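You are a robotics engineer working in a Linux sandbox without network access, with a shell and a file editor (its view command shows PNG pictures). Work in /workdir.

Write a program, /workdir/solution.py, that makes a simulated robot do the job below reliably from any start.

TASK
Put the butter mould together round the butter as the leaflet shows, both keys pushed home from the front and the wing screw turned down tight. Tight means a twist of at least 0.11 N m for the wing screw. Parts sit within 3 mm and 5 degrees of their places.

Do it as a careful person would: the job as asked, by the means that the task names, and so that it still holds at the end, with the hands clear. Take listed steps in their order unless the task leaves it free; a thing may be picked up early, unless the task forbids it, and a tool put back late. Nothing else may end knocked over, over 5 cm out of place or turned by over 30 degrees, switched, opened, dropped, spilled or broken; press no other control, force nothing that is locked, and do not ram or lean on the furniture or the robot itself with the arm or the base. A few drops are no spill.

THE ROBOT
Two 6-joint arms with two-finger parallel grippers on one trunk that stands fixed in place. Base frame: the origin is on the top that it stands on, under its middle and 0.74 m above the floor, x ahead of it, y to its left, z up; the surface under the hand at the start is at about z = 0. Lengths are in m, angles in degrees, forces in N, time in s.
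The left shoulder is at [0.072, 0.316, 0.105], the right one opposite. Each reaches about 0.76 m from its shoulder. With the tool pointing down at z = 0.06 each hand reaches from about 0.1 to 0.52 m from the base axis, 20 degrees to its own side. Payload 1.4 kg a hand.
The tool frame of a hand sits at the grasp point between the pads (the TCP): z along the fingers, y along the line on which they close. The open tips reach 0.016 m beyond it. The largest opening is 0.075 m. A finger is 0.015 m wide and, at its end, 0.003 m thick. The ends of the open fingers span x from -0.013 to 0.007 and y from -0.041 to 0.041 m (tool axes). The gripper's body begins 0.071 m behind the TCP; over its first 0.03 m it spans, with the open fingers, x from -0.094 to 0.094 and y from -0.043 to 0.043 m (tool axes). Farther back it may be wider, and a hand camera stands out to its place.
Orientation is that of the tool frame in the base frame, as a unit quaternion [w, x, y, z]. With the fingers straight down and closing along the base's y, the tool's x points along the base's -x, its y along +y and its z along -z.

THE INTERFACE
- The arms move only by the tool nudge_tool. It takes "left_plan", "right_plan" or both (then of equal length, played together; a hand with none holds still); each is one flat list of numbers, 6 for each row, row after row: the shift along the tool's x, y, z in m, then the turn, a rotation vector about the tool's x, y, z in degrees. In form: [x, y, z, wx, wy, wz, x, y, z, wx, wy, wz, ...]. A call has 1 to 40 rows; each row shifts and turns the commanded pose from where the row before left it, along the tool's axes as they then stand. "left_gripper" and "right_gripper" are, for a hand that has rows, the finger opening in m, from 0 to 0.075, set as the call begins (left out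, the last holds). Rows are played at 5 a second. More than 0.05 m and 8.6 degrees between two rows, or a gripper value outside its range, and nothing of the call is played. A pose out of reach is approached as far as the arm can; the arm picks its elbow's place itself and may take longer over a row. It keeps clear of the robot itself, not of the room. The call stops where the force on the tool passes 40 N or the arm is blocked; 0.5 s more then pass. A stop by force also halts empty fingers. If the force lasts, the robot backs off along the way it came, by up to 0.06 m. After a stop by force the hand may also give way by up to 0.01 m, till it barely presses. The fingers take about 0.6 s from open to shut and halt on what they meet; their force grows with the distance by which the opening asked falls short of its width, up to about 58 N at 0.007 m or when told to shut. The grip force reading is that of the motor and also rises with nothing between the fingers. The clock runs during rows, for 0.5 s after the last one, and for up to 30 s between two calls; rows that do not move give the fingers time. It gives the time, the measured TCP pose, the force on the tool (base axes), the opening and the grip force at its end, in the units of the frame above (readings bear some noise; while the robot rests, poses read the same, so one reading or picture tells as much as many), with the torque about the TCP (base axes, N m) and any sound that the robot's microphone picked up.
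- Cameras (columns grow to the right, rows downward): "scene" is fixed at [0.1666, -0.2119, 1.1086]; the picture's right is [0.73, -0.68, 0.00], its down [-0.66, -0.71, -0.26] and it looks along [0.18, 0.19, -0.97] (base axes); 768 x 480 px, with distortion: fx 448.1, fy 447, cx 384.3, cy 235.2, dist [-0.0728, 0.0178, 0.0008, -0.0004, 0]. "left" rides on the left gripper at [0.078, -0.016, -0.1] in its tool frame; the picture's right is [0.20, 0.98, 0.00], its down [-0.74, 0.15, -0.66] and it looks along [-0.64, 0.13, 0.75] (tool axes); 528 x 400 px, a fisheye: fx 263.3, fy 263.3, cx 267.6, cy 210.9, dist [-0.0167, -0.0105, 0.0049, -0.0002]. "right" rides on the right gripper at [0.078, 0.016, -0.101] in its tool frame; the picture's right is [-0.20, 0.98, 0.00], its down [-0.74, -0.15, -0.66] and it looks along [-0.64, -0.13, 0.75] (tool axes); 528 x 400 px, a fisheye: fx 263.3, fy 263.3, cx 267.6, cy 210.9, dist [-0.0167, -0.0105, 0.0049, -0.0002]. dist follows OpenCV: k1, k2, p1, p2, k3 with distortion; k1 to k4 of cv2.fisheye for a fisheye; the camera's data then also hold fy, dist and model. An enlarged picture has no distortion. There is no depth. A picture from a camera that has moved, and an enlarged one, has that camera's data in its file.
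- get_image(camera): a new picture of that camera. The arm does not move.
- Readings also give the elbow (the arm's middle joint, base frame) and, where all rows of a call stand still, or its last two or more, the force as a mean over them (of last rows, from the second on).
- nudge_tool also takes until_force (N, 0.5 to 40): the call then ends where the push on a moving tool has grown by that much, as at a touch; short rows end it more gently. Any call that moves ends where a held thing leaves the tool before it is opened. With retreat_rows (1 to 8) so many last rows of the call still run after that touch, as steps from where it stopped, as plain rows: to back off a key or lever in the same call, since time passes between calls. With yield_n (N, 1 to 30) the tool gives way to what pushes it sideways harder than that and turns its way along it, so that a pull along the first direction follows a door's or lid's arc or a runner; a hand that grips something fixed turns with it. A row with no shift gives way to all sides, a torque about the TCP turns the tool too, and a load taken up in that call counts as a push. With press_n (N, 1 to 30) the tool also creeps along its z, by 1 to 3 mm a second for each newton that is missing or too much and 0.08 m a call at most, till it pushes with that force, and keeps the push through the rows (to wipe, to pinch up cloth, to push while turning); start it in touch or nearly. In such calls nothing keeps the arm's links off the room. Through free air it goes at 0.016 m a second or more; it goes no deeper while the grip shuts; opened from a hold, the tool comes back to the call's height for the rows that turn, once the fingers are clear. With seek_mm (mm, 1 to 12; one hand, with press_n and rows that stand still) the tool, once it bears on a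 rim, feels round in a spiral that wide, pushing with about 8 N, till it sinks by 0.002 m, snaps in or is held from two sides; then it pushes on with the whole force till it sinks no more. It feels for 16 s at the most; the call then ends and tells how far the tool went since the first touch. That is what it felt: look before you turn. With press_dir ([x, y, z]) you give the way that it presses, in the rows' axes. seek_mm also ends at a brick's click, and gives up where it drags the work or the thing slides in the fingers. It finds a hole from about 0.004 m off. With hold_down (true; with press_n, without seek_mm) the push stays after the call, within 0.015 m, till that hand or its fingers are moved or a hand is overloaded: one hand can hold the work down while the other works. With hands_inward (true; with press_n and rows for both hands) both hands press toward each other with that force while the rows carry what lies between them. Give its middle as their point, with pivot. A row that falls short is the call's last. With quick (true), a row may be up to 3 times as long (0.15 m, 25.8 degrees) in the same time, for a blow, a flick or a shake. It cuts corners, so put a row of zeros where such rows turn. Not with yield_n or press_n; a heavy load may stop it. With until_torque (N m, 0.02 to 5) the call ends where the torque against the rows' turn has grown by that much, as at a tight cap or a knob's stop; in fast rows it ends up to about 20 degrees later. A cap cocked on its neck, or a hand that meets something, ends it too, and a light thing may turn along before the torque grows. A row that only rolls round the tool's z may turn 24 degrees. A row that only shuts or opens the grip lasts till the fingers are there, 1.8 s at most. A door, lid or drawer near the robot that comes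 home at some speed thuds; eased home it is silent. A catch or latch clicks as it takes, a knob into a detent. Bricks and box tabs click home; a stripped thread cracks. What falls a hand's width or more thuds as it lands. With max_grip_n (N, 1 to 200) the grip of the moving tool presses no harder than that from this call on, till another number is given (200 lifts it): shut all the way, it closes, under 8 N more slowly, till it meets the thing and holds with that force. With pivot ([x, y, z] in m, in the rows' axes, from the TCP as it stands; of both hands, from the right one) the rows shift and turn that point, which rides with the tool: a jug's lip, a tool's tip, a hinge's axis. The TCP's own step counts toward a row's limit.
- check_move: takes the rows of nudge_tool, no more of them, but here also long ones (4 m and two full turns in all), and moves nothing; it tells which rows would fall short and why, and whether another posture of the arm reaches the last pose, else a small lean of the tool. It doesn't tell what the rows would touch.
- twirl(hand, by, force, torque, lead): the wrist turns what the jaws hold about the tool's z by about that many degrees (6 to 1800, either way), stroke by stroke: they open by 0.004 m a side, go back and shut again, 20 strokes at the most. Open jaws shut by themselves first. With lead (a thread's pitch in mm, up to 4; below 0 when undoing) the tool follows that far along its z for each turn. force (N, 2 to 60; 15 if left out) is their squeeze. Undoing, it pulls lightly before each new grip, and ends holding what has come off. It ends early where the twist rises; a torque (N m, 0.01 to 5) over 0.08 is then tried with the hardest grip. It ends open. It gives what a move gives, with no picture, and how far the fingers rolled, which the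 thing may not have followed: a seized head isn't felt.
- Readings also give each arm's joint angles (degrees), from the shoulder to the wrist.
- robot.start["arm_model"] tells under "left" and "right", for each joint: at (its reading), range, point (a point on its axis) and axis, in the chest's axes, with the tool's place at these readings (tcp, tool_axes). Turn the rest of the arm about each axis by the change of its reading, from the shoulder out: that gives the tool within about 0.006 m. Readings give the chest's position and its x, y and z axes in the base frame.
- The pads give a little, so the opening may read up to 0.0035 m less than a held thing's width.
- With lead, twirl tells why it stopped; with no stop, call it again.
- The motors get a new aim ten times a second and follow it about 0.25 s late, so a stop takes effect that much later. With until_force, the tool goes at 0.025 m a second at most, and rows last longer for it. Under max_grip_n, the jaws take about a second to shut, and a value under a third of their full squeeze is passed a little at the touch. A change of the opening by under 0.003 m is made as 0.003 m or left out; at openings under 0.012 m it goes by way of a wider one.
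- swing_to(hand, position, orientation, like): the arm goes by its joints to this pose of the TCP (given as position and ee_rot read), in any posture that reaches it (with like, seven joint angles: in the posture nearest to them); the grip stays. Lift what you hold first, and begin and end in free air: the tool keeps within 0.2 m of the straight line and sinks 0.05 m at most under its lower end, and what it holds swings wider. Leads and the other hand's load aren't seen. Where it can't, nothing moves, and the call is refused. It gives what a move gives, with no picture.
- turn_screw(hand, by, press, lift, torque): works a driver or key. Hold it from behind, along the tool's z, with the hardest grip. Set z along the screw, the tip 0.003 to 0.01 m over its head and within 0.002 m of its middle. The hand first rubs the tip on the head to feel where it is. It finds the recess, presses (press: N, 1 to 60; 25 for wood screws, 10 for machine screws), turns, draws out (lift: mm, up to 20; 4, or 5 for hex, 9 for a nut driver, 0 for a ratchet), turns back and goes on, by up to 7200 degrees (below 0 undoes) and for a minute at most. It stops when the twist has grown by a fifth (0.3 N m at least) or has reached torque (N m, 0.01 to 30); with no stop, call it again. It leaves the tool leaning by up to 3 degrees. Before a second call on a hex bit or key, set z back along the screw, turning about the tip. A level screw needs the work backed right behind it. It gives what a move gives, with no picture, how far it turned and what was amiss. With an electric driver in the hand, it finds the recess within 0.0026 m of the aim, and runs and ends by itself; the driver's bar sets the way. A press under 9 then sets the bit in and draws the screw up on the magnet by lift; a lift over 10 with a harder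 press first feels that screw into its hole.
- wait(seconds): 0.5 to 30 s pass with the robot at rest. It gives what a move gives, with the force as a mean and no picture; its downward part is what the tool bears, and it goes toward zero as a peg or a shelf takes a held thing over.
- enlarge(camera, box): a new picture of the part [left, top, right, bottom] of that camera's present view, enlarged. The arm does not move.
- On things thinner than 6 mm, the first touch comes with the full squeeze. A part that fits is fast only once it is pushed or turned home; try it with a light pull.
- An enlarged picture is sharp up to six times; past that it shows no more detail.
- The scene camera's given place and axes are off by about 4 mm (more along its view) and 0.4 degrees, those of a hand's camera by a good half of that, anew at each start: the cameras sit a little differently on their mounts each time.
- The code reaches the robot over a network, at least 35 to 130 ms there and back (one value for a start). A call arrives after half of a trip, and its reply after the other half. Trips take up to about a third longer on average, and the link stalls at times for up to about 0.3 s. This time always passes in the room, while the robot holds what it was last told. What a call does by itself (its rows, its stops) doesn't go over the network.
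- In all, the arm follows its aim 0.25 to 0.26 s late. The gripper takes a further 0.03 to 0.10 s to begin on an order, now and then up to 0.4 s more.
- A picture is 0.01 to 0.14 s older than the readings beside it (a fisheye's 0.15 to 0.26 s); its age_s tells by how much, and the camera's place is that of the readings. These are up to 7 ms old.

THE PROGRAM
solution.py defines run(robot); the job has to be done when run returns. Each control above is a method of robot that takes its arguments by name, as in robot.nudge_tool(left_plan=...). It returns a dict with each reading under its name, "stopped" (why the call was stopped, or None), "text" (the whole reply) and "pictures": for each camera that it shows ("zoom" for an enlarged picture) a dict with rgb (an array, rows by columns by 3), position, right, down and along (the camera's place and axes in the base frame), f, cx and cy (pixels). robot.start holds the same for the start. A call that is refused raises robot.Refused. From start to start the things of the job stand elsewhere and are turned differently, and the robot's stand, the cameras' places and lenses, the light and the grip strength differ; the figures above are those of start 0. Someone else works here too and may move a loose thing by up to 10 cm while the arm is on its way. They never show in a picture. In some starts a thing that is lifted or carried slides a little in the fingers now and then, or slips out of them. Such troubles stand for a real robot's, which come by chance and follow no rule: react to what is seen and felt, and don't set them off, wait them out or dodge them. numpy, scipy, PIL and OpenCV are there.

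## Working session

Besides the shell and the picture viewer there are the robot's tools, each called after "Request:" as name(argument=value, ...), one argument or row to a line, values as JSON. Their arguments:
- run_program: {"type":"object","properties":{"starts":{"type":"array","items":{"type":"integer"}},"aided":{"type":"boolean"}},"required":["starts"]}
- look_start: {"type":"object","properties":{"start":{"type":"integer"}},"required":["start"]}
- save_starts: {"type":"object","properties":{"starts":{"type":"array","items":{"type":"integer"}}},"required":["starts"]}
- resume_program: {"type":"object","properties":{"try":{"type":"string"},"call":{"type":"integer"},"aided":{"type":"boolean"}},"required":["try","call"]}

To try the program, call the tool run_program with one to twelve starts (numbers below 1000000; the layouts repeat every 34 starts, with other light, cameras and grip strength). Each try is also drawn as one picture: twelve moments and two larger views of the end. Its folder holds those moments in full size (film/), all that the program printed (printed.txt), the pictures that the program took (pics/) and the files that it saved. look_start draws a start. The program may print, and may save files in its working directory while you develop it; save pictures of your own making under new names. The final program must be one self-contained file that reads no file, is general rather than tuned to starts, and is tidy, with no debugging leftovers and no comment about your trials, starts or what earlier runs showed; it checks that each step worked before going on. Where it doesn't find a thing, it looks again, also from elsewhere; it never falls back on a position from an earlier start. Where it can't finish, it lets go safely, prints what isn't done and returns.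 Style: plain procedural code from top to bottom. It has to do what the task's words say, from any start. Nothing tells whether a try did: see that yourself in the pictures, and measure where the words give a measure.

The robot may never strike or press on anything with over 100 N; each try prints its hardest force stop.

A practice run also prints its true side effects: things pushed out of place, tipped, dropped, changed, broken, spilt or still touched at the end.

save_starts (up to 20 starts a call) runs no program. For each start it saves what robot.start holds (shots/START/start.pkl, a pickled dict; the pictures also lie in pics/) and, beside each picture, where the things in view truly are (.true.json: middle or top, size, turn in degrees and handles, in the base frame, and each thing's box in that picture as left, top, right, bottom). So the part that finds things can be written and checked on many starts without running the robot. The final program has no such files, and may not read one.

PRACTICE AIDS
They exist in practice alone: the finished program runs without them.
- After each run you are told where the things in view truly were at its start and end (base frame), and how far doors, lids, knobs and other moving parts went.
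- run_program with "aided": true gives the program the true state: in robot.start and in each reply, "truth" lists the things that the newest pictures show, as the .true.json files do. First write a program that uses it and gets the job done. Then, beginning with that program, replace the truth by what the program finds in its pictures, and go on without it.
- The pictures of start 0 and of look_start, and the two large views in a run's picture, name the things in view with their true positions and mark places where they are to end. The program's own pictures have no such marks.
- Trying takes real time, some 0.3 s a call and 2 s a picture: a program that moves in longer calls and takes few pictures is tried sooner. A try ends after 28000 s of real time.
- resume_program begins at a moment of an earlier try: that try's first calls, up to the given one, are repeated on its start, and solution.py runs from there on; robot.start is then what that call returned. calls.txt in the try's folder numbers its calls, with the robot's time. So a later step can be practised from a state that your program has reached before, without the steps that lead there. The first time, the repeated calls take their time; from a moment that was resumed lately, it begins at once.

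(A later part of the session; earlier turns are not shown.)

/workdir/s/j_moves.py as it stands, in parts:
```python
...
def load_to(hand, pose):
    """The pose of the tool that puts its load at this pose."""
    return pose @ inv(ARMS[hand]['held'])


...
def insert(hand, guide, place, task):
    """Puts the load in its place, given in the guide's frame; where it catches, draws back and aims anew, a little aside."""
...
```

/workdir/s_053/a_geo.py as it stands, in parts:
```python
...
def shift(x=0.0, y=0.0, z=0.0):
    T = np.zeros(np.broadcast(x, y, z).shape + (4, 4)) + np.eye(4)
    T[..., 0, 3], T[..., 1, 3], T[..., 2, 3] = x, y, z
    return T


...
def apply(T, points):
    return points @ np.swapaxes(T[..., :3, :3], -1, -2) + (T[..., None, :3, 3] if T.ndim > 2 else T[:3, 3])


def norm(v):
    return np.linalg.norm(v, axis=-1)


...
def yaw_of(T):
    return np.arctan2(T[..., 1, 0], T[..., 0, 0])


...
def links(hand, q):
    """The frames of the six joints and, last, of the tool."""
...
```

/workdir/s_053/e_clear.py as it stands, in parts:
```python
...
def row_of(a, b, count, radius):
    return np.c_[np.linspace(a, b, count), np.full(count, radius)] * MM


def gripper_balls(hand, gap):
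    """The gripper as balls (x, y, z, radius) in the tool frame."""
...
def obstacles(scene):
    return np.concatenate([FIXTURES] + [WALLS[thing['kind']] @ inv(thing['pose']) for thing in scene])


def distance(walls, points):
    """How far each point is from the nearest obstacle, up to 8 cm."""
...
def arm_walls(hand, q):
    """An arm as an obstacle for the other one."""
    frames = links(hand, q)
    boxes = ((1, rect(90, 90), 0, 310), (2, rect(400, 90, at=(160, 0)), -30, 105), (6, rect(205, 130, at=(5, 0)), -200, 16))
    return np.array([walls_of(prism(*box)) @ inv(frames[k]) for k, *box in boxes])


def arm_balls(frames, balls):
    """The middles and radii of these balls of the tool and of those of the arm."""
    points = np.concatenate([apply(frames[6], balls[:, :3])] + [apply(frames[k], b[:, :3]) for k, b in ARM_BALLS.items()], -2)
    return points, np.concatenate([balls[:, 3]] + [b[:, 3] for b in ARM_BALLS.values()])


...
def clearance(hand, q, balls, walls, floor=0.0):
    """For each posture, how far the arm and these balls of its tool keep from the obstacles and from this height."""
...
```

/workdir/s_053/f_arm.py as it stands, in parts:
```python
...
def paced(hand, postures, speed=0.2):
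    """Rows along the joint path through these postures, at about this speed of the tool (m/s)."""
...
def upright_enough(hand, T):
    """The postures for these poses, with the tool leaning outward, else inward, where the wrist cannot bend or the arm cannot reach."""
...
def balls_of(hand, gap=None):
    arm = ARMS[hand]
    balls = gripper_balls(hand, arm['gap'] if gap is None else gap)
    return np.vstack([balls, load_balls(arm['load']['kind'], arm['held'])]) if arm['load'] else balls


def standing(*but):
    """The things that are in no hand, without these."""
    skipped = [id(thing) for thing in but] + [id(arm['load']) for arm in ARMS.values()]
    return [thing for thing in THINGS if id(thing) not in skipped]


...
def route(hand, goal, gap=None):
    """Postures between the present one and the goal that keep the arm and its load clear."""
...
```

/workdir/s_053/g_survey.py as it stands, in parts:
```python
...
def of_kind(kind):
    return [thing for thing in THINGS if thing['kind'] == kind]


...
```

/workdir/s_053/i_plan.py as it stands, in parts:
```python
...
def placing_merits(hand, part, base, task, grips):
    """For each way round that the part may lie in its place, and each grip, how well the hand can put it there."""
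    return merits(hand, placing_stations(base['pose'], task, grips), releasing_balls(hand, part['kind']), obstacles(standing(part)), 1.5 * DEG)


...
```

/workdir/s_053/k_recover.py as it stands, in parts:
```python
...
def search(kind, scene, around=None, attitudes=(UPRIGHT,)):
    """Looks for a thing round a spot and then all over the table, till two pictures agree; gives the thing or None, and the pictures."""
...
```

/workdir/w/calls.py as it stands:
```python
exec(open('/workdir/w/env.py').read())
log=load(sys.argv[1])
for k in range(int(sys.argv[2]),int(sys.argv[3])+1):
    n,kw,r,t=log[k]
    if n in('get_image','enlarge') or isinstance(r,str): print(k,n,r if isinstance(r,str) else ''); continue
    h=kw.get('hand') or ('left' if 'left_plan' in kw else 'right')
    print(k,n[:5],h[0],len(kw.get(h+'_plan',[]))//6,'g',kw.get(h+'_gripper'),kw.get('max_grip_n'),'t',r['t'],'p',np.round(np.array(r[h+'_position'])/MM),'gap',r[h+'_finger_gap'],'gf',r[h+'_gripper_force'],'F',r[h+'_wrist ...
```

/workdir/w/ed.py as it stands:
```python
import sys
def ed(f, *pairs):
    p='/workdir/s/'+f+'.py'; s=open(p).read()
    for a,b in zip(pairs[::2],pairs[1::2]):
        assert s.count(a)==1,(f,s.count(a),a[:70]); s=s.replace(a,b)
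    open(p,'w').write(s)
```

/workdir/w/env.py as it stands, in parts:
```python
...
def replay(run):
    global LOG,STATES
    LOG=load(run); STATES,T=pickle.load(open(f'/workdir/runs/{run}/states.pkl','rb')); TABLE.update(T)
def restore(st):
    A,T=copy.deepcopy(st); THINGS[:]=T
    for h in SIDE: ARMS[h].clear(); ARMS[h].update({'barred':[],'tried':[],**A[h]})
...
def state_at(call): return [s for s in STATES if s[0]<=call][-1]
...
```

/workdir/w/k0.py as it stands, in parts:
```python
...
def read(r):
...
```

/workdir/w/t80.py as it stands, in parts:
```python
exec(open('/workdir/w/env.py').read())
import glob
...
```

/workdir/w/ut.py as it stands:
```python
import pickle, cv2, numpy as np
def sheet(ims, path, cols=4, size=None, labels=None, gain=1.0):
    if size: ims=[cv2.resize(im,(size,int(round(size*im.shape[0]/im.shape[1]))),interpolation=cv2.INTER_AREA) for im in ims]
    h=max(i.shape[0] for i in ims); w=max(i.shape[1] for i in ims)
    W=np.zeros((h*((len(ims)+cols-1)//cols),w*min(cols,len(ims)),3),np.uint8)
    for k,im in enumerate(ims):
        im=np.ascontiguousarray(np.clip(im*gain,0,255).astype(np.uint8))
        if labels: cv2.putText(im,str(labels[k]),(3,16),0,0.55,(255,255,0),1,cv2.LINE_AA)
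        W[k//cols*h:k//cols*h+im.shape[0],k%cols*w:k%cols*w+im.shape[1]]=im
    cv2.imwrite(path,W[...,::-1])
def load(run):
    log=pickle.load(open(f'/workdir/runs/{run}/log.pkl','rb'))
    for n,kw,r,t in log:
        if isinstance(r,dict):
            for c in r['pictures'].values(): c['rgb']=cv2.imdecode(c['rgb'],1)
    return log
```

```bash
cd /workdir; cat > w/t81.py <<'E'
exec(open('/workdir/w/env.py').read())
replay('053_start52')
n,before,k,hand,a,kw,after=state_at(722); restore(after)
hand='left'; arm=ARMS[hand]; base=of_kind('base')[0]; bar=of_kind('bar')[0]; task=STEPS[-1]; part=arm['load']
print('base',base['pose'][:3,3],yaw_of(base['pose'])/DEG,'aim',arm['aim']/DEG,'off',arm['offset']/DEG, arm['usual']/DEG)
merit = placing_merits(hand, part, base, task, inv(arm['held'])[None])[:, 0]; print(merit)
balls=balls_of(hand); walls=np.concatenate([obstacles(standing()), arm_walls(OTHER[hand], ARMS[OTHER[hand]]['q'])])
print('start clear',clearance(hand,arm['aim'],balls,walls), 'wrist r', norm(links(hand,arm['aim'])[4][:2,3]-ROOT[hand][:2]))
for p,m in zip(task['places'],merit):
    if m>0:
        for way in (task['near'],task['hover']):
            T=load_to(hand,base['pose']@shift(*way)@p)
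            q=upright_enough(hand,T); print(round(m,2),q/DEG,clearance(hand,q,balls,walls), norm(links(hand,q)[4][:2,3]-ROOT[hand][:2]))
        try: print(np.array(route(hand,q))/DEG)
        except Trouble as e: print(e)
E
python3 w/t81.py
```

```text
base [0.31 0.26 0.  ] 46.54119016467918 aim [ -1.86  45.95 -32.53  83.73  21.32 -58.85] off [-0.02 -0.27 -0.5  -2.98  1.36  2.54] [ 0.05 -0.61 -0.56 -2.43  1.62  2.2 ]
[-1.    2.53 -1.   -1.   -1.   -1.   -1.   -1.   -1.   -1.   -1.   -1.  ]
start clear 0.028944881558418276 wrist r 0.4527863137727409
2.53 [ -0.59 -72.84  69.62  11.46  12.87   1.66] 0.004100009799003601 0.08222936128491465
2.53 [ -0.59 -71.19  66.23  13.19  12.87   1.66] 0.003052791506052019 0.08222936128491465
no clear way for the left arm
```

```bash
cd /workdir; cat >> w/t81.py <<'E'
start=arm['aim']; Q=np.array(paced(hand,[start,q],0.07)); F=links(hand,Q)
pts,r=arm_balls(F,balls)
print(np.c_[F[6][:,:3,3],clearance(hand,Q,balls,walls)*1e3,(distance(walls,pts)-r).min(-1)*1e3,norm(F[4][:,:2,3]-ROOT[hand][:2])][::3])
print([ (t['kind'],np.round(t['pose'][:2,3],2)) for t in standing() if t['kind'] in('rack','slab','leaflet')])
E
python3 w/t81.py | tail -28
```

```text
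base [0.31 0.26 0.  ] 46.54119016467918 aim [ -1.86  45.95 -32.53  83.73  21.32 -58.85] off [-0.02 -0.27 -0.5  -2.98  1.36  2.54] [ 0.05 -0.61 -0.56 -2.43  1.62  2.2 ]
[-1.    2.53 -1.   -1.   -1.   -1.   -1.   -1.   -1.   -1.   -1.   -1.  ]
start clear 0.028944881558418276 wrist r 0.4527863137727409
2.53 [ -0.59 -72.84  69.62  11.46  12.87   1.66] 0.004100009799003601 0.08222936128491465
2.53 [ -0.59 -71.19  66.23  13.19  12.87   1.66] 0.003052791506052019 0.08222936128491465
no clear way for the left arm
[[ 0.47  0.19  0.09 28.46 28.46  0.45]
 [ 0.46  0.2   0.11 27.98 27.98  0.43]
 [ 0.45  0.2   0.13 28.96 28.96  0.41]
 [ 0.44  0.2   0.14 31.33 31.33  0.39]
 [ 0.43  0.21  0.16 34.96 34.96  0.36]
 [ 0.42  0.21  0.17 35.   35.    0.34]
 [ 0.4   0.22  0.18 35.   35.    0.31]
 [ 0.39  0.22  0.19 35.   35.    0.29]
 [ 0.38  0.22  0.2  35.   35.    0.26]
 [ 0.36  0.23  0.21 32.93 32.93  0.23]
 [ 0.35  0.23  0.21 26.81 26.81  0.21]
 [ 0.34  0.24  0.21 18.89 18.89  0.18]
 [ 0.33  0.24  0.21 10.01 10.01  0.16]
 [ 0.32  0.25  0.21  2.77  2.77  0.14]
 [ 0.31  0.25  0.2  -1.63 -1.63  0.12]
 [ 0.3   0.26  0.2  -2.2  -2.2   0.1 ]
 [ 0.3   0.26  0.2   1.24  1.24  0.09]]
[('leaflet', array([ 0.59, -0.09])), ('rack', array([0.31, 0.52])), ('slab', array([0.38, 0.04]))]
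```

```bash
cd /workdir; python3 - <<'E'
import sys; sys.path.insert(0,'w')
from ed import ed
ed('f_arm', '''    lifts = np.array([0, -0.6, -1, 0.3, 0, 0]) * rng.uniform(0, 40 * DEG, (240, 2, 1))
    scatter = rng.normal(size=(240, 2, 6)) * np.linspace(0, 25 * DEG, 240)[:, None, None] * (0.6, 0.8, 0.8, 1, 1, 1)
    vias = np.clip(ends + lifts + scatter, LOW + 6 * DEG, HIGH - 4 * DEG)
    ways = [ends] + sorted((np.vstack([start, via, goal]) for via in vias), key=lambda way: np.abs(np.diff(way, axis=0)).max(1).sum())
    for margin in (0.03, 0.012):
        for way in ways:
''', '''    for margin, count, lift in ((0.03, 240, 40), (0.012, 240, 40), (0.012, 600, 15), (0.006, 600, 25)):
        lifts = np.array([0, -0.6, -1, 0.3, 0, 0]) * rng.uniform(0, lift * DEG, (count, 2, 1))
        scatter = rng.normal(size=(count, 2, 6)) * np.linspace(0, 25 * DEG, count)[:, None, None] * (0.6, 0.8, 0.8, 1, 1, 1)
        vias = np.clip(ends + lifts + scatter, LOW + 6 * DEG, HIGH - 4 * DEG)
        for way in [ends] + sorted((np.vstack([start, via, goal]) for via in vias), key=lambda way: np.abs(np.diff(way, axis=0)).max(1).sum()):
''', '''                return list(way[1:-1])
    raise''', '''                return list(way[1:-1])
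    ARMS[hand]['barred'].append(goal)
    raise''')
E
cat >> w/t81.py <<'E'
t0=time.time(); way=route(hand,q); print(time.time()-t0); Q=np.array(paced(hand,[start,*way,q],0.07)); print(clearance(hand,Q,balls,walls)*1e3)
E
python3 w/t81.py | tail -32 | grep -v "^ \[ 0\.[34]"
```

```text
base [0.31 0.26 0.  ] 46.54119016467918 aim [ -1.86  45.95 -32.53  83.73  21.32 -58.85] off [-0.02 -0.27 -0.5  -2.98  1.36  2.54] [ 0.05 -0.61 -0.56 -2.43  1.62  2.2 ]
[-1.    2.53 -1.   -1.   -1.   -1.   -1.   -1.   -1.   -1.   -1.   -1.  ]
start clear 0.028944881558418276 wrist r 0.4527863137727409
2.53 [ -0.59 -72.84  69.62  11.46  12.87   1.66] 0.004100009799003601 0.08222936128491465
2.53 [ -0.59 -71.19  66.23  13.19  12.87   1.66] 0.003052791506052019 0.08222936128491465
no clear way for the left arm
[[ 0.47  0.19  0.09 28.46 28.46  0.45]
[('leaflet', array([ 0.59, -0.09])), ('rack', array([0.31, 0.52])), ('slab', array([0.38, 0.04]))]Traceback (most recent call last):
  File "/workdir/w/t81.py", line 20, in <module>
    t0=time.time(); way=route(hand,q); print(time.time()-t0); Q=np.array(paced(hand,[start,*way,q],0.07)); print(clearance(hand,Q,balls,walls)*1e3)
                        ~~~~~^^^^^^^^
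  File "/workdir/s/f_arm.py", line 223, in route
    raise Trouble(f'no clear way for the {hand} arm')
Trouble: no clear way for the left arm
```

```bash
cd /workdir; sed -i '$d' w/t81.py; cat >> w/t81.py <<'E'
print('----')
Q=np.array(paced(hand,[start,q],0.07))[-6:]; F=links(hand,Q); pts,r=arm_balls(F,balls)
d=distance(walls,pts)-r; print(d.argmin(1),d.min(1)*1e3,len(balls),len(gripper_balls(hand,0.05))); print(pts[np.arange(6),d.argmin(1)],r[d.argmin(1)])
p=pts[-1,d[-1].argmin()]
print([(t['kind'],round(float(distance(WALLS[t['kind']]@inv(t['pose']),p[None])[0]),3)) for t in standing()], distance(FIXTURES,p[None]))
up=apply(inv(F[1]),pts[:,:len(balls)]); up[...,2]-=np.clip(up[...,2],0,0.264); print(((norm(up)-balls[:,3]).min(-1)-0.052)*1e3)
E
python3 w/t81.py | sed -n '/----/,$p'
```

```text
----
[201 201 201 201 201 201] [-2.47 -2.2  -1.48 -0.32  1.24  3.05] 201 133
[[-0.03  0.3   0.17]
 [-0.03  0.3   0.17]
 [-0.04  0.3   0.16]
 [-0.04  0.3   0.16]
 [-0.04  0.3   0.15]
 [-0.04  0.3   0.15]] [0.04 0.04 0.04 0.04 0.04 0.04]
[('leaflet', 0.08), ('base', 0.08), ('rack', 0.08), ('bar', 0.08), ('butter', 0.08), ('pattern', 0.08), ('press', 0.08), ('end', 0.08), ('end', 0.08), ('side', 0.08), ('side', 0.08), ('slab', 0.08), ('key', 0.08), ('key', 0.08)] [0.05]
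[37.14 33.34 30.22 27.85 26.27 25.53]
```

```bash
cd /workdir; python3 - <<'E'
import sys; sys.path.insert(0,'w')
from ed import ed
ed('e_clear', "1: row_of((0, 0, 130), (0, 0, 264), 3, 45)", "1: row_of((0, 0, 170), (0, 0, 264), 3, 45)")
ed('f_arm', "((0.03, 240, 40), (0.012, 240, 40), (0.012, 600, 15), (0.006, 600, 25))", "((0.03, 240, 40), (0.012, 240, 40), (0.006, 400, 20))")
E
python3 w/t81.py | sed -n '3,8p'; for s in 52 57 73 74 76 78 79 80 81; do echo "=== $s $(tail -1 runs/053_start$s/printed.txt)"; grep -v "  look\|  gap\|mount\|  feed\|survey\|lettering\|  stroke\| insert \|  snug\|inspect\|  seat\| pick \|STEP [a-z ]*$" runs/053_start$s/trace.txt | cut -c1-150 | head -22; done
```

```text
start clear 0.03499999821186066 wrist r 0.4527863137727409
3.0 [ 31.47 -46.57  61.47  13.75  73.08  27.41] 0.004100009799003601 0.14541496313768076
3.0 [ 31.47 -46.53  58.17  17.02  73.08  27.41] 0.01860000193119049 0.1454149631376808
[]
3.0 [ -0.59 -72.84  69.62  11.46  12.87   1.66] 0.004100009799003601 0.08222936128491465
3.0 [ -0.59 -71.19  66.23  13.19  12.87   1.66] 0.01860000193119049 0.08222936128491465
=== 52 calls 751 real s 1202 cpu 91 rss 425
  56 set_down (185.0,-125.0,0.0,0.0)
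  78 set_down (447.0,152.5,20.7,150.0)
  87 drag left (508.2,329.0,0.0,-2.5) -> (308.2,269.0,0.0,27.5)
 104   base at (315.8,273.0,0.0,27.6)
 104 drag left (315.8,273.0,0.0,27.6) -> (315.8,253.0,0.0,47.6)
 124   base at (309.5,259.9,0.0,46.3)
 553 set_down (260.0,-50.0,0.0,0.0)
 640 set_down (285.0,-175.0,0.0,30.0)
 723 TROUBLE route no clear way for the left arm
 725 STEP wing screw+
 726 TROUBLE route no clear way for the left arm
 726 STEP recover+
 727 STEP wing screw++
 728 TROUBLE route no clear way for the left arm
 728 STEP recover++
 729 STEP wing screw+++
 730 TROUBLE route no clear way for the left arm
 730 STEP recover+++
 731 STEP wing screw++++
 732 TROUBLE route no clear way for the left arm
 732 STEP recover++++
 733 STEP wing screw+++++
=== 57 calls 1027 real s 2020 cpu 109 rss 417
  56 set_down (335.0,350.0,0.0,0.0)
  65 push pattern (104.0,-447.4,0.0,31.7)
  78 found_at_home False
  90   fallen_near pattern [  85. -468.   25.] 0.13 (81.2,-466.0,-0.1,-145.2) [ 0.05 -0.04  1.  ] m0.89/252 gain 0.53
 102   fallen_near pattern [  82. -466.    6.] 0.07 (84.5,-466.0,-1.0,35.0) [-0.03  0.02  1.  ] m0.90/1650 gain 0.55
 102   settled (84.7,-466.0,0.0,34.9) [-0.  0.  1.] False
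 102 drag right (427.4,-146.0,0.0,90.2) -> (227.4,-106.0,0.0,140.2)
 122   base at (232.5,-103.7,0.0,140.6)
 136 set_down (210.0,-350.0,0.0,-90.0)
=== 73 calls 1143 real s 2285 cpu 148 rss 427
  51 set_down (360.0,-400.0,0.0,-150.0)
  60 drag left (403.9,106.3,0.0,-102.4) -> (223.9,66.3,0.0,-172.4)
  88   base at (233.5,70.0,0.0,-171.4)
 103 found_at_home False
 121   fallen_near pattern [ 248. -101.   25.] 0.13 (215.7,-67.6,-5.6,-33.7) [0.   0.36 0.93] m0.87/374 gain 0.51
 135   fallen_near pattern [215. -69.   0.] 0.07 (218.4,-68.3,10.6,146.1) [-0.01  0.   -1.  ] m0.89/606 gain 0.53
 135   settled (218.5,-68.3,12.0,146.1) [-0.  0. -1.] False
 135 STEP pattern block+
 154 hand_over right
 168 TROUBLE hand_over the pattern is not where it was
 168 STEP recover+
 169 set_down (460.0,-25.0,12.0,-30.0) 0
 180 found_at_home False
 194   fallen_near pattern [460. -25.  25.] 0.13 (460.9,-29.1,14.7,-30.3) [-0.04  0.04 -1.  ] m0.89/362 gain 0.55
 210   fallen_near pattern [461. -29.   9.] 0.07 (458.7,-28.8,4.1,-30.5) [ 0. -0.  1.] m0.90/664 gain 0.54
 210   settled (458.7,-28.7,0.0,-30.5) [ 0. -0.  1.] False
 210 STEP pattern block++
 652   wriggle True
 667   wriggle False
 741 set_down (210.0,-225.0,0.0,180.0)
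1140 STEP recover++
=== 74 calls 1174 real s 2551 cpu 97 rss 457
  53 set_down (185.0,400.0,0.0,90.0)
  62 drag left (420.0,249.0,0.0,92.7) -> (360.0,269.0,0.0,-127.3)
  83   base at (372.1,271.3,0.0,-128.1)
 234   wriggle False
 280   wriggle True
 614 found_at_home False
 614 search group
 663   found None 13
 663 TROUBLE refind the base cannot be found
 663 STEP recover+
 664 found_at_home False
 664 search group
 676   found ('(210.9,451.7,0.0,-52.5)', np.float64(0.75)) 4
 676 STEP first key+
 676 set_down (310.0,250.0,0.0,-60.0) 0
 793 STEP recover++
 795 found_at_home False
 795 search group
 801   found ('(405.2,633.3,0.0,-90.4)', np.float64(0.83)) 2
 801 STEP wing screw+
 836   wriggle True
1171 STEP recover+++
=== 76 calls 1135 real s 2158 cpu 104 rss 428
  53 set_down (210.0,0.0,0.0,120.0)
  62 drag left (419.5,254.5,0.0,-98.9) -> (299.5,234.5,0.0,-58.9)
  82   base at (312.6,239.4,0.0,-59.3)
 106 set_down (485.0,100.0,0.0,60.0)
 629 set_down (310.0,-225.0,0.0,-150.0)
 828 TROUBLE tighten the wing screw binds before it is down
 828 STEP tighten+
1132 STEP recover+
=== 78 calls 1027 real s 2076 cpu 114 rss 435
  38 push key (146.3,-232.5,0.0,9.0)
  46 TROUBLE push the key is not where it was
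  48 found_at_home False
  63   fallen_near key [ 171. -267.   25.] 0.13 (171.2,-279.8,9.2,13.6) [-0.05 -0.04  1.  ] m0.91/285 gain 0.42
  75   fallen_near key [ 172. -279.   18.] 0.04 (172.4,-281.3,7.0,14.3) [-0.01 -0.05  1.  ] m0.85/672 gain 0.44
  75   settled (172.4,-280.9,0.0,14.3) [-0. -0.  1.] False
  75 STEP pattern block+
  75 drag right (236.1,54.1,0.0,72.1) -> (196.1,34.1,0.0,112.1)
  94   base at (201.6,40.7,0.0,110.6)
 529   wriggle False
 606 set_down (210.0,-275.0,0.0,180.0)
1024 STEP recover+
=== 79 calls 1082 real s 2066 cpu 115 rss 426
  38 drag left (361.8,293.6,0.0,-93.4) -> (341.8,273.6,0.0,-83.4)
  60   base at (348.0,276.4,0.0,-84.1)
 125 set_down (405.1,1.6,5.0,63.8)
 258   wriggle True
 400 found_at_home False
 412   fallen_near press [570. 311.  25.] 0.13 (584.8,314.4,0.4,167.7) [-0.02 -0.02  1.  ] m0.90/457 gain 0.51
 424   fallen_near press [584. 314.  17.] 0.07 (585.9,313.2,1.4,-12.0) [0.01 0.01 1.  ] m0.88/763 gain 0.50
 424   settled (585.7,313.1,0.0,-12.0) [0. 0. 1.] False
 424 STEP pressing block+
1079 STEP recover+
=== 80 calls 1116 real s 2213 cpu 154 rss 426
  38 drag left (397.8,49.0,0.0,93.5) -> (317.8,129.0,0.0,83.5)
  60   base at (328.2,126.0,0.0,84.3)
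  78 set_down (235.0,-75.0,0.0,-150.0)
 156 set_down (323.1,125.0,43.9,173.9)
 158 STOPPED stopped in row 5 (right hand): the held thing left the tool; the commanded pose is now the measured one
 159 TROUBLE play the right arm stopped: stopped in row 5 (right hand): the held thing left the tool; the commanded pose is now the measured one
 162 found_at_home False
 176   fallen_near butter [ 478. -128.   25.] 0.13 (499.0,-180.0,0.9,-93.5) [-0.   -0.11  0.99] m0.86/282 gain 0.39
 190   fallen_near butter [ 501. -180.   17.] 0.07 (498.4,-180.3,-1.2,-93.8) [ 0.02 -0.09  1.  ] m0.84/410 gain 0.42
 190   settled (498.4,-180.3,8.1,-93.8) [ 0.02 -0.09  1.  ] False
 190 STEP butter+
 209 set_down (323.1,125.0,43.9,173.9)
 370   wriggle True
 578 STOPPED stopped in row 3 (left hand): the held thing left the tool; the commanded pose is now the measured one
 579 TROUBLE play the left arm stopped: stopped in row 3 (left hand): the held thing left the tool; the commanded pose is now the measured one
 579 STEP recover+
 582 found_at_home False
 596   fallen_near bar [136.  80.  25.] 0.13 (147.9,75.5,4.4,-107.3) [-0.  0.  1.] m0.96/811 gain 0.58
 608   fallen_near bar [148.  75.  12.] 0.14 (147.3,74.2,6.3,72.7) [-0.    0.01  1.  ] m0.96/826 gain 0.59
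 608   settled (147.4,74.2,0.0,72.7) [-0.  0.  1.] False
 608 STEP bridge bar+
 619 TROUBLE play the left arm stopped: left hand out of reach, approached as far as the arm can
=== 81 calls 1122 real s 2105 cpu 91 rss 416
  38 drag left (476.0,280.6,0.0,-16.2) -> (356.0,240.6,0.0,-76.2)
  63   base at (375.2,245.8,0.0,-74.2)
  87 set_down (235.0,-150.0,0.0,180.0)
 177 set_down (372.7,7.7,5.0,-69.7)
 352   wriggle False
```

```bash
cd /workdir; awk '$1>=560 && $1<=830' runs/053_start74/trace.txt | cut -c1-170 | head -70; python3 w/calls.py 053_start74 596 616 | cut -c1-150
```

```text
 561   look l key m0.70/239 w0.68 shift [-0.3 -0.   0.3]
 563   gap 13.2 53.7
 567   look l | load m0.70/124 slip [ 0.4 -1.2  1.9] [-2.4 -0.  -0. ]
 567 insert first key
 571   look l base m0.76/1218 w0.73 shift [ 0.6 -1.6 -0.4] | load m0.74/101 off [ -0.6 -56.8  17.7] [0.7 0.2 0.1]
 574   look l base m0.74/1225 w0.71 shift [ 0.2 -0.  -0. ] | load m0.72/100 off [  0.4 -56.4  18.8] [-0.   0.1  0.3]
 578   look l base m0.76/1321 w0.73 shift [-0.2 -0.5 -0.2] | load m0.70/105 off [ -1.4 -45.2   0.3] [-0.3 -0.2  0. ]
 581   look l base m0.76/1298 w0.73 shift [ 0.  -0.2 -0. ] | load m0.72/103 off [ -0.8 -44.8   2.7] [-0.2 -0.1 -0. ]
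 584   look l base m0.76/1299 w0.74 shift [-0.2  0.3 -0.2] | load m0.73/103 off [  0.3 -45.1   1.2] [-0.2 -0.1 -0.1]
 587   look l base m0.76/1292 w0.73 shift [-0.4 -0.2 -0.1] | load m0.72/103 off [ -0.9 -44.4   2.9] [-0.2  0.  -0.1]
 590   look l base m0.76/1275 w0.74 shift [ 0.3 -0.1  0.2] | load m0.72/102 off [  0.7 -45.4   2.9] [-0.2  0.1 -0. ]
 593   look l base m0.76/1268 w0.73 shift [-0.1  0.6 -0.7] | load m0.73/103 off [  1.7 -44.8   1.9] [ 0.1 -0.2 -0.3]
 599   feed [ 8.1 -6.6 -1.7]
 601   look l base m0.73/1022 w0.72 shift [-1.2 -0.4  1.2] | load m0.71/105 off [-0.4 -4.5  0.9] [-1.7  0.1  0.6]
 606   look l | load m0.74/104 slip [ 0.  -1.8  2. ] [-2.5 -0.  -0. ]
 609   look l base m0.21/1275 w0.18 shift [0.5 0.3 0.1] | load m0.74/100 off [  6.3 -66.3   2.9] [-3.   0.7 -4.3]
 611   look l base m0.76/1052 w0.75 shift [ 23.4 -12.9 -20.4] | load m0.72/104 off [  1.3 -16.7   2.2] [-2.9 -0.2  6.5]
 611 TROUBLE insert the base is not where it was
 611 STEP recover
 614 found_at_home False
 614 search group
 663   found None 13
 663 TROUBLE refind the base cannot be found
 663 STEP recover+
 664 found_at_home False
 664 search group
 676   found ('(210.9,451.7,0.0,-52.5)', np.float64(0.75)) 4
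 676 STEP first key+
 676 set_down (310.0,250.0,0.0,-60.0) 0
 682   look l | load m0.53/138 slip [  0.1   2.4 -10.4] [-2.7 -0.  -0. ]
 687 pick left key (310.0,250.0,0.0,-60.0) grip [  0. -25.  20.] tilt -38 lean 0  up [0. 0. 1.]
 691   look l key m0.68/266 w0.66 shift [-2.8 -3.7  0.4]
 694   look l key m0.62/239 w0.63 shift [-0.4  1.5  1.8]
 697   look l key m0.66/237 w0.64 shift [ 0.2 -0.1 -0.2]
 699   gap 13.2 53.9
 703   look l | load m0.69/112 slip [-0.1 -0.7  0.7] [0.5 0.  0. ]
 703 insert first key
 707   look l base m0.79/1193 w0.81 shift [ 7.9 -2.9 -6.7] | load m0.70/111 off [ -2.1 -46.1  18.4] [ 0.7 -0.9  0. ]
 710   look l base m0.78/1254 w0.79 shift [ 1.1  0.4 -0.4] | load m0.71/112 off [  0.5 -56.1  19. ] [ 0.7 -0.4  0.2]
 714   look l base m0.78/1331 w0.79 shift [ 1.2  0.8 -0.9] | load m0.67/111 off [  0.3 -43.6   0.8] [-0.2  0.6 -0.2]
 717   look l base m0.78/1329 w0.78 shift [0.3 0.4 0. ] | load m0.69/110 off [  0.  -45.9   2.8] [-0.3  0.1 -0.4]
 723   feed [ 5.8  3.9 -2.4]
 725   look l base m0.78/977 w0.75 shift [-1.3  1.  -0.4] | load m0.68/111 off [ 0.3 -1.2  1.4] [-1.  -0.3 -0.2]
 730   look l key m0.64/214 w0.74 shift [-0.1 -1.1 -1.7] at (100.3,0.1,131.9,0.2)
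 730   seat [0.38 0.57 0.  ]
 730 STEP second key
 730 pick left key (186.6,-3.0,0.0,162.4) grip [  0. -25.  20.] tilt -38 lean 0  up [0. 0. 1.]
 734   look l key m0.69/272 w0.65 shift [-3.1 -1.9 -4.1]
 737   look l key m0.68/233 w0.63 shift [-0.6  0.7  2. ]
 740   look l key m0.64/236 w0.64 shift [ 0.1  0.4 -0.7]
 743   look l key m0.67/237 w0.63 shift [-0.7  0.5  0.7]
 745   gap 13.1 54.1
 749   look l | load m0.72/110 slip [ 0.1  0.7 -1.7] [-1.8 -0.1  0. ]
 749 insert second key
 753   look l base m0.76/1102 w0.73 shift [-0.7  2.2 -1.5] | load m0.72/108 off [ -0.6 -56.8  13.9] [ 0.2 -1.1  0.5]
 756   look l base m0.76/1037 w0.72 shift [ 0.5 -0.5 -0.6] | load m0.73/110 off [  0.1 -56.3  19. ] [-0.1  0.5  0.1]
 760   look l base m0.76/1163 w0.72 shift [ 1.4  0.6 -0.9] | load m0.69/111 off [  1.1 -44.7   0.5] [-0.2 -0.9 -0.1]
 763   look l base m0.77/1164 w0.73 shift [ 0.3 -0.1 -0.5] | load m0.71/111 off [ -0.8 -45.9   1.4] [-0.3 -0.5  0.4]
 766   look l base m0.76/1177 w0.72 shift [ 0.5  0.4 -0.2] | load m0.70/112 off [  0.6 -44.5   1.7] [-0.2 -0.2 -0.3]
 769   look l base m0.76/1160 w0.73 shift [ 0.4 -0.2 -0.9] | load m0.71/110 off [ -0.6 -44.4   3.9] [ 0.   0.2 -0. ]
 772   look l base m0.76/1179 w0.73 shift [ 0.5  0.1 -0.6] | load m0.69/109 off [ -0.3 -44.7   2.4] [ 0.1 -0.3  0.2]
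 778   feed [ 6.2  5.5 -0.1]
 780   look l base m0.75/944 w0.68 shift [ 1.6 -1.2 -0.8] | load m0.68/111 off [ 0.2 -1.6  0.6] [-1.3  0.1  1.3]
 785   look l key m0.66/212 w0.76 shift [ 0.7 -0.1 -0.6] at (-100.0,0.1,131.9,0.4)
 785   seat [0.21 0.58 0.  ]
 785 STEP wing screw
 785 pick left screw (454.4,583.8,5.0,-68.5) grip [ 0.  0. 36.] tilt -16 lean 0  up [0. 0. 1.]
 789   look l screw m0.40/362 w0.20 shift [15.6  1.2 -1.6]
 791   look l screw m0.39/362 w0.28 shift [  2.9 -18.8  -1.2]
 793   look l screw m0.37/365 w0.28 shift [ 0.1 -1.5 -4.7]
596 nudge l 4 g None None t 689.2 p [282. 214. 153.] gap 0.0131 gf 54.4 F [-3.1, 4.0, 0.0] 
597 nudge l 4 g None None t 690.6 p [288. 208. 154.] gap 0.013 gf 53.9 F [-3.1, 3.4, -0.2] 
598 nudge l 4 g None None t 692.0 p [294. 203. 154.] gap 0.013 gf 53.8 F [-3.9, 3.6, -1.3] 
599 nudge l 4 g None None t 693.4 p [294. 202. 154.] gap 0.013 gf 54.4 F [-4.9, 4.4, 0.7] 
600 get_image 
601 enlarge 
602 nudge l 2 g None None t 694.8 p [292. 205. 154.] gap 0.013 gf 54.0 F [3.4, -2.5, 2.7] 
603 nudge l 7 g None None t 696.7 p [261. 228. 154.] gap 0.013 gf 54.2 F [4.9, -4.1, -1.3] 
604 nudge l 4 g None None t 698.1 p [247. 238. 158.] gap 0.0132 gf 54.4 F [1.8, -3.9, -10.4] 
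605 get_image 
606 enlarge 
607 nudge l 7 g None None t 700.3 p [245. 239. 157.] gap 0.0132 gf 53.6 F [4.1, 1.6, -4.9] 
608 get_image 
609 enlarge 
610 get_image 
611 enlarge 
612 nudge l 3 g None None t 702.4 p [245. 239. 157.] gap 0.0132 gf 54.3 F [4.3, 0.4, -5.0] 
613 nudge l 12 g None None t 705.5 p [213. 268. 162.] gap 0.0132 gf 53.2 F [4.3, 2.3, -6.6] 
614 nudge l 3 g None None t 706.7 p [202. 271. 194.] gap 0.0132 gf 53.7 F [0.3, -0.8, -15.7] 
615 swing l 0 g None None t 707.8 p [202. 271. 194.] gap 0.0132 gf 54.0 F [0.3, 0.0, -13.5] 
616 nudge l 10 g None None t 710.5 p [220. 362. 224.] gap 0.0133 gf 54.1 F [1.7, -3.6, -11.1] 
```

View /workdir/runs/053_start74/film.png

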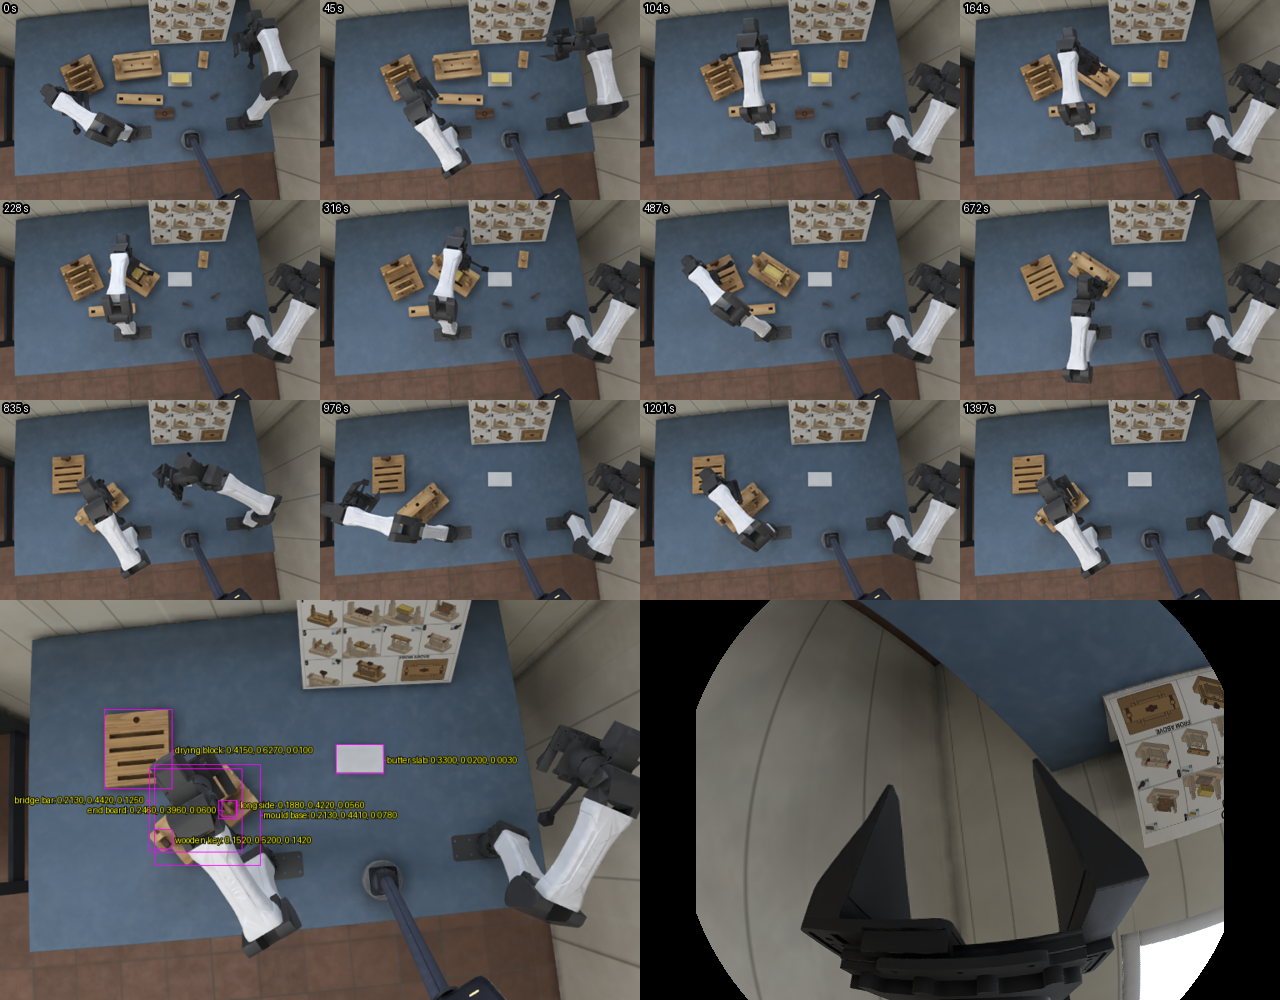

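```bash
cd /workdir; cat > w/t82.py <<'E'
import glob,re,sys
for f in sorted(glob.glob('/workdir/runs/0[345][0-9]_start*/trace.txt')):
    L=open(f).read().split('\n'); key=False; out=[]
    for i,l in enumerate(L):
        if ' insert ' in l: key='key' in l
        if key and '  feed' in l:
            m=re.search(r'off \[(.*?)\] \[(.*?)\]',L[i+1])
            if m:
                v=[float(x) for x in m.group(1).split()]; a=[float(x) for x in m.group(2).split()]
                out.append(f"{v[1]:.1f}"+(f"({l.split()[0]} z{v[2]} p{a[0]})" if v[1]<-2.4 else ''))
    if out: print(f.split('/')[-2].replace('_start',':'),' '.join(out),end=' | ')
E
python3 w/t82.py; cat s/h_look.py; grep -n "'key'\|SLOT\|tenon" s/b_shapes.py
```

```text
031:1 -1.3 -46.2(777 z5.0 p0.4) -45.7(800 z3.9 p-0.1) -0.5 | 031:10 -0.3 | 031:13 -0.7 0.1 | 031:18 -0.4 -2.3 | 031:2 -45.5(596 z2.5 p0.1) -44.2(606 z3.3 p0.0) -0.4 -44.9(690 z2.5 p-0.5) -45.7(698 z4.3 p0.4) -44.4(706 z2.2 p-0.6) -46.2(720 z0.2 p-0.1) -44.9(728 z1.2 p0.2) -45.5(757 z3.1 p-0.1) -0.8 | 031:8 -0.2 | 031:9 -0.4 0.3 | 036:11 -0.6 -1.0 | 036:12 -0.3 -0.5 | 036:14 -0.2 -0.4 | 036:17 -1.4 -1.6 | 036:18 0.3 -1.4 | 036:21 -0.7 | 036:7 0.9 -0.9 | 036:8 0.0 0.2 | 040:0 -0.9 -0.6 | 040:22 -0.1 -1.2 | 040:4 -2.4 -1.4 | 044:36 -1.0 -1.0 | 044:42 -0.6 -1.8 | 044:44 -1.0 -0.7 | 044:48 -0.4 -0.5 | 044:49 -1.2 -1.1 | 044:50 -1.4 -1.3 | 044:54 -0.9 -1.7 | 044:56 -2.1 -0.6 -0.9 | 044:57 -1.5 -1.1 | 045:52 -33.7(743 z1.8 p-2.5) -0.6 -0.3 | 045:53 -33.3(560 z1.2 p-1.9) -1.0 -0.7 | 045:69 -0.8 -2.0 | 045:70 -1.7 -0.8 | 045:71 -0.1 -1.4 | 045:72 -0.3 -0.6 | 045:75 -0.4 -1.4 | 045:77 -0.4 -1.4 | 053:52 -0.5 -0.6 | 053:55 -0.2 -0.2 | 053:57 -1.7 -1.0 | 053:73 -1.2 -0.5 | 053:74 -4.5(599 z0.9 p-1.7) -1.2 -1.6 | 053:76 -1.3 -33.2(679 z1.2 p-2.8) -1.1 |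 053:78 -0.5 -0.7 | 053:79 -4.9(576 z0.5 p-2.2) -0.6 -34.0(679 z1.8 p-2.5) -34.1(699 z1.7 p-2.7) -2.4 | 053:80 -0.9 -0.8 | 053:81 0.6 0.5 | 

# ---------------------------------------------------------------- looking from close by

JOINT_PLAY = np.array([0.7, 0.6, 0.6, 0.7, 1.0, 1.0]) * DEG


def group_of(thing):
    """The carrier that a thing stands on, or the thing itself, and all that stands on it."""
    root = thing.get('on', thing)
    return [root] + [other for other in THINGS if other.get('on') is root]


def own_freedom(thing, shifts, turns):
    """The thing's play about its middle; butter and keys that lie flat stay so."""
    lift = 0 if thing['kind'] in ('butter', 'key') and thing['pose'][2, 2] > 0.9999 else 1
    middle = thing['pose'] @ shift(*SHAPES[thing['kind']]['body'].mean(0))
    return [(thing, freedom(middle, np.multiply(shifts, (1, 1, lift)), np.multiply(turns, (lift, lift, 1))))]


def in_fingers(hand, size):
    """The ways in which the load can slide and swivel between the pads; a round boss can also spin."""
    load = ARMS[hand]['load']
    spin = freedom(load['pose'], (0, 0, 0), (0, 0, 3 * size * (load['kind'] == 'press')))
    return [(load, np.c_[freedom(tool(hand), (3 * size, 0, 3 * size), (0, 3 * size, 0)), spin])]


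def find_load(hand, view):
    """Follows the load in the fingers, and searches for it if it has slid."""
    load = ARMS[hand]['load']
    load['pose'], usual = tool(hand) @ ARMS[hand]['seat'], load['match']
    start, found = load['pose'], []
    for size, drop in ((0.5, 0), (1.5, 0), (1.5, 0.008), (1.5, 0.016)):
        load['pose'] = shift(z=-drop) @ start
        fit([view], [load], THINGS, [in_fingers(hand, size)], (9, 5, 3) if size > 1 else (), (2, 1.2, 0.8))
        found.append((load['match'] + 0.04 * (size < 1) - 2 * drop, load['pose']))
        if size < 1 and load['match'] > usual - 0.04:
            break
    load['pose'] = max(found, key=lambda pair: pair[0])[1]


def find_on_carrier(thing, view):
    """Searches round a thing's place on its carrier; it has left that place only if it fits clearly better elsewhere."""
    start, found = thing['pose'], []
    tries = dict(butter=[UPRIGHT], key=[UPRIGHT], screw=turn('z', np.arange(-90, 90, 15) * DEG)).get(thing['kind'], shift(z=np.array((0, 0.008, 0.016))))
    for size, change in [(0.15, UPRIGHT)] + [(1, change) for change in tries]:
        thing['pose'] = start @ change
        doubt = own_freedom(thing, size * np.array((4, 4, 3)), size * np.array((4, 5, 4)))
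        fit([view], [thing], THINGS, [doubt], (9, 5, 3) if size == 1 else (), (2, 1.2, 0.8))
        found.append((thing['match'] + 0.12 * (size < 1), thing['pose'] if size == 1 else start))
        if size < 1 and thing['match'] > 0.7:
            break
    thing['pose'] = max(found, key=lambda pair: pair[0])[1]


def glance(hand, subject=None, rough=False, loose=0.0, astray=False):
    """Fits a picture: the arm's true posture, where the subject stands, and how the load sits in the fingers.

    With rough, the subject may be a good way off; loose tells how much play it has on its carrier, astray that it may have left
    its place there."""
    arm, views = ARMS[hand], [picture(hand)]
    load = [arm['load']] if arm['load'] else []
    group = group_of(subject) if subject else []
    others = [(member, inv(group[0]['pose']) @ member['pose']) for member in group[1:] if member is not subject]
    offset = arm['offset']

    def doubts(size):
        joints = together(views + load, joint_twists(hand, arm['q']) * JOINT_PLAY)
        own = [own_freedom(subject, loose * np.array((1, 1, 0.6)), [0.8 * loose] * 3)] if loose and size == 1 else []
        return [joints] + ([together(group, sliding(group[0], 3 * size, 1.5 * size))] if group else []) + own

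    close_up = (load or [subject])[0]
    if rough and group and not load:
        offset = offset + JOINT_PLAY * fit(views, group, THINGS, doubts(2.5), (13, 9, 5, 3), (2.5, 1.5))[0]
    corners = apply(close_up['pose'], SHAPES[close_up['kind']]['corners'])
    views.append(enlarged(views[0], np.vstack([corners, corners - 0.012 * UP])))
    in_hand, askew = [], freedom(tool(hand), (0, 0.3, 0), (0.3, 0, 0.3))
    if astray:
        find_on_carrier(subject, views[1])
    if load:
        find_load(hand, views[1])
        if rough and group:
            offset = offset + JOINT_PLAY * fit(views[:1], group, THINGS, doubts(2.5), (13, 9, 5, 3), (2.5, 1.5))[0]
        load[0]['leash'], in_hand = 1.0, [in_fingers(hand, 0.2), [(load[0], askew)]]
    rattle = [own_freedom(member, (0.5, 0.5, 0), (0.3, 0, 0.3)) for member, _ in others]
    x = fit(views, group + load, THINGS, doubts(1) + rattle + in_hand, tolerances=(4, 2, 1, 0.6))
    set_offset(hand, offset + JOINT_PLAY * x[0])
    for member, place in others:
        member['pose'] = group[0]['pose'] @ place
    if load:
        del load[0]['leash']
        from_tool = arm['mount'] @ inv(views[0]['pose'])
        arm.update(held=from_tool @ load[0]['pose'], seat=from_tool @ screw_motion(-askew @ x[-1]) @ load[0]['pose'])
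        load[0]['pose'] = tool(hand) @ arm['held']
    return views


def look(hand, subject, rough=False, loose=0.0, astray=False):
    """Glances at a thing, after a poor fit anew and with a wider search; one that turns out far from its place counts as moved."""
    root = subject.get('on', subject)
    place = inv(root['pose']) @ subject['pose']
    expected = inv(tool(hand)) @ subject['pose']
    for repeat in range(3):
        subject['pose'] = root['pose'] @ place
        views = glance(hand, subject, rough or repeat > 0, loose, astray)
        if root['weakest'] > 0.55:
            break
    if norm((inv(tool(hand)) @ root['pose'] @ place - expected)[:3, 3]) > 0.03 and not root.get('confirmed'):
        root['match'] = 0
    if has_moved(root):
        subject['pose'] = root['pose'] @ place
    return views


def shows(thing, least=0.45):
    return thing['match'] > least and thing['edges'] > 12


def has_moved(root):
    """Whether the last picture speaks against the place of a thing on the table; one whose place a search has confirmed is trusted more."""
    return root['match'] < 0.45 or root['weakest'] < (0.2 if root.get('confirmed') else 0.38)


def check_sight(thing, least=0.45):
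    """Notes a thing, or its carrier, as lost if the last picture did not show it."""
    root = thing.get('on', thing)
    if has_moved(root) or not shows(thing, least):
        (root if has_moved(root) else thing)['lost'] = True
        raise Trouble(f"the {thing['kind']} is not where it was")


def check_neighbours(view, *but):
    """Notes as lost a thing near the hand that this picture does not show in its place."""
    for root in [] if ARMS[OTHER[view['hand']]]['load'] else standing(*but, *of_kind('leaflet'), *of_kind('slab')):
        reach = 0.2 + norm(SHAPES[root['kind']]['high'][:2])
        if 'on' not in root and not root.get('confirmed') and norm((middle_of(root) - tool(view['hand'])[:3, 3])[:2]) < reach:
            group, own = group_of(root), dict(view)
            poses = [member['pose'] for member in group]
            fit([own], group, THINGS, [together(group, sliding(root, 5, 2)), [(own, wobble(own))]], (9, 5, 3), (2, 1.2))
            for member, pose in zip(group, poses):
                member['pose'] = pose
            if root['edges'] > 30:
                check_sight(root, 0)


def check_load(hand):
    part = ARMS[hand]['load']
    part['doubts'] = 0 if shows(part, 0.4) else part['doubts'] + 1
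    if part['doubts']:
        raise Trouble(f"the {part['kind']} is not in the fingers as it was taken")


def viewpoint(target, views, sides):
    """A hand and a clear posture whose camera looks at the target from one of these sides, and from elsewhere than these views."""
    rng, options = np.random.default_rng(len(views)), []
    for hand, arm in ARMS.items():
        q = rng.uniform(np.array([-100, -45, -45, 30, -45, -105]) * DEG, np.array([100, 50, 40, 83, 45, 105]) * DEG, (20000, 6))
        eye = forward(hand, q) @ arm['mount']
        seen, at = apply(inv(eye), target[None])[:, 0], eye[:, :3, 3]
        cost = 3 * norm(unit(seen) - (0, -0.35, 0.94)) + 4 * np.abs(norm(seen) - 0.33) + 2 * (1 - (unit(at - target) @ np.transpose(sides)).max(1))
        cost += sum(np.exp(-norm(at - view['pose'][:3, 3]) / 0.08) for view in views) + 2 * bool(arm['load']) + 0.15 * np.abs(q - arm['aim']).max(1)
        best = np.argsort(cost)[:400]
        best = best[(clearance(hand, q[best], balls_of(hand), surroundings(hand), 0.15) > 0.03) & (room(hand, q[best]) > DEG)]
        sight = target + (at[best, None] - target) * np.linspace(0.15, 0.8, 14)[:, None]
        own, radii = arm_balls(links(hand, q[best]), np.zeros((0, 4)))
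        past = np.minimum(distance(np.concatenate([FIXTURES, PARKED_WALLS[OTHER[hand]]]), sight), (norm(sight[:, :, None] - own[:, None]) - radii).min(2))
        cost[best] += 4 * np.clip(1 - past.min(1) / 0.03, 0, 1)
        options += [(cost[k], hand, q[k]) for k in best]
    if not options:
        raise Trouble('there is no clear place to look from')
    return min(options, key=lambda option: option[0])[1:]


def go_to_see(target, views=(), sides=(UP,)):
    hand, q = viewpoint(target, views, sides)
    park(OTHER[hand])
    travel(hand, q, UP)
    return hand


def inspect(part):
    """Looks at a part on its carrier from a good viewpoint: a board from its broad side, which shows a raised end."""
    sides = unit(UP + np.outer((0.9, -0.9), part['pose'][:3, 1]) * (part['kind'] in BOARDS))
    return look(go_to_see(middle_of(part), (), sides), part, True, 1.0, True)


def misplacement(kind, pose, goal):
    """How far each corner of a thing is from where it should be, in the goal's axes."""
    low, high = SHAPES[kind]['low'], SHAPES[kind]['high']
    corners = np.transpose(grid(*zip(low, high)))
    return apply(inv(goal) @ pose, corners) - corners
125:        tenon = mirrored([(10, 115.9), (10, 153.1), (7.8, 156.5)]) + (100 * side, 0)
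127:                   prism(tenon, -6.95, 6.95, 'y', [rect(8.4, 11.5, at=(100 * side, 137.65))], 0.7),
135:RACK_SLOTS = (('end', -81.4, 107.2), ('end', -41.4, 107.2), ('side', -1.3, 153.4), ('side', 38.7, 153.4))
137:        prism(rect(180, 207, 6.1), 5, 18.9, holes=[rect(length, 12.65, at=(0, y)) for _, y, length in RACK_SLOTS], bevel=0.2)]
143:    'key': shape('walnut', [prism(rect(14, 20, at=(0, -16.5)), 0, 18, bevel=2.4), prism(mirrored([(3.45, -6.5), (3.45, 18.5), (1.85, 26.5)]), 0, 9, bevel=0.5)], MM),
150:    'full rack': shape('wood', RACK + [placed(BOARDS[kind], shift(0, y * MM, 5 * MM))[0] for kind, y, _ in RACK_SLOTS]),
```

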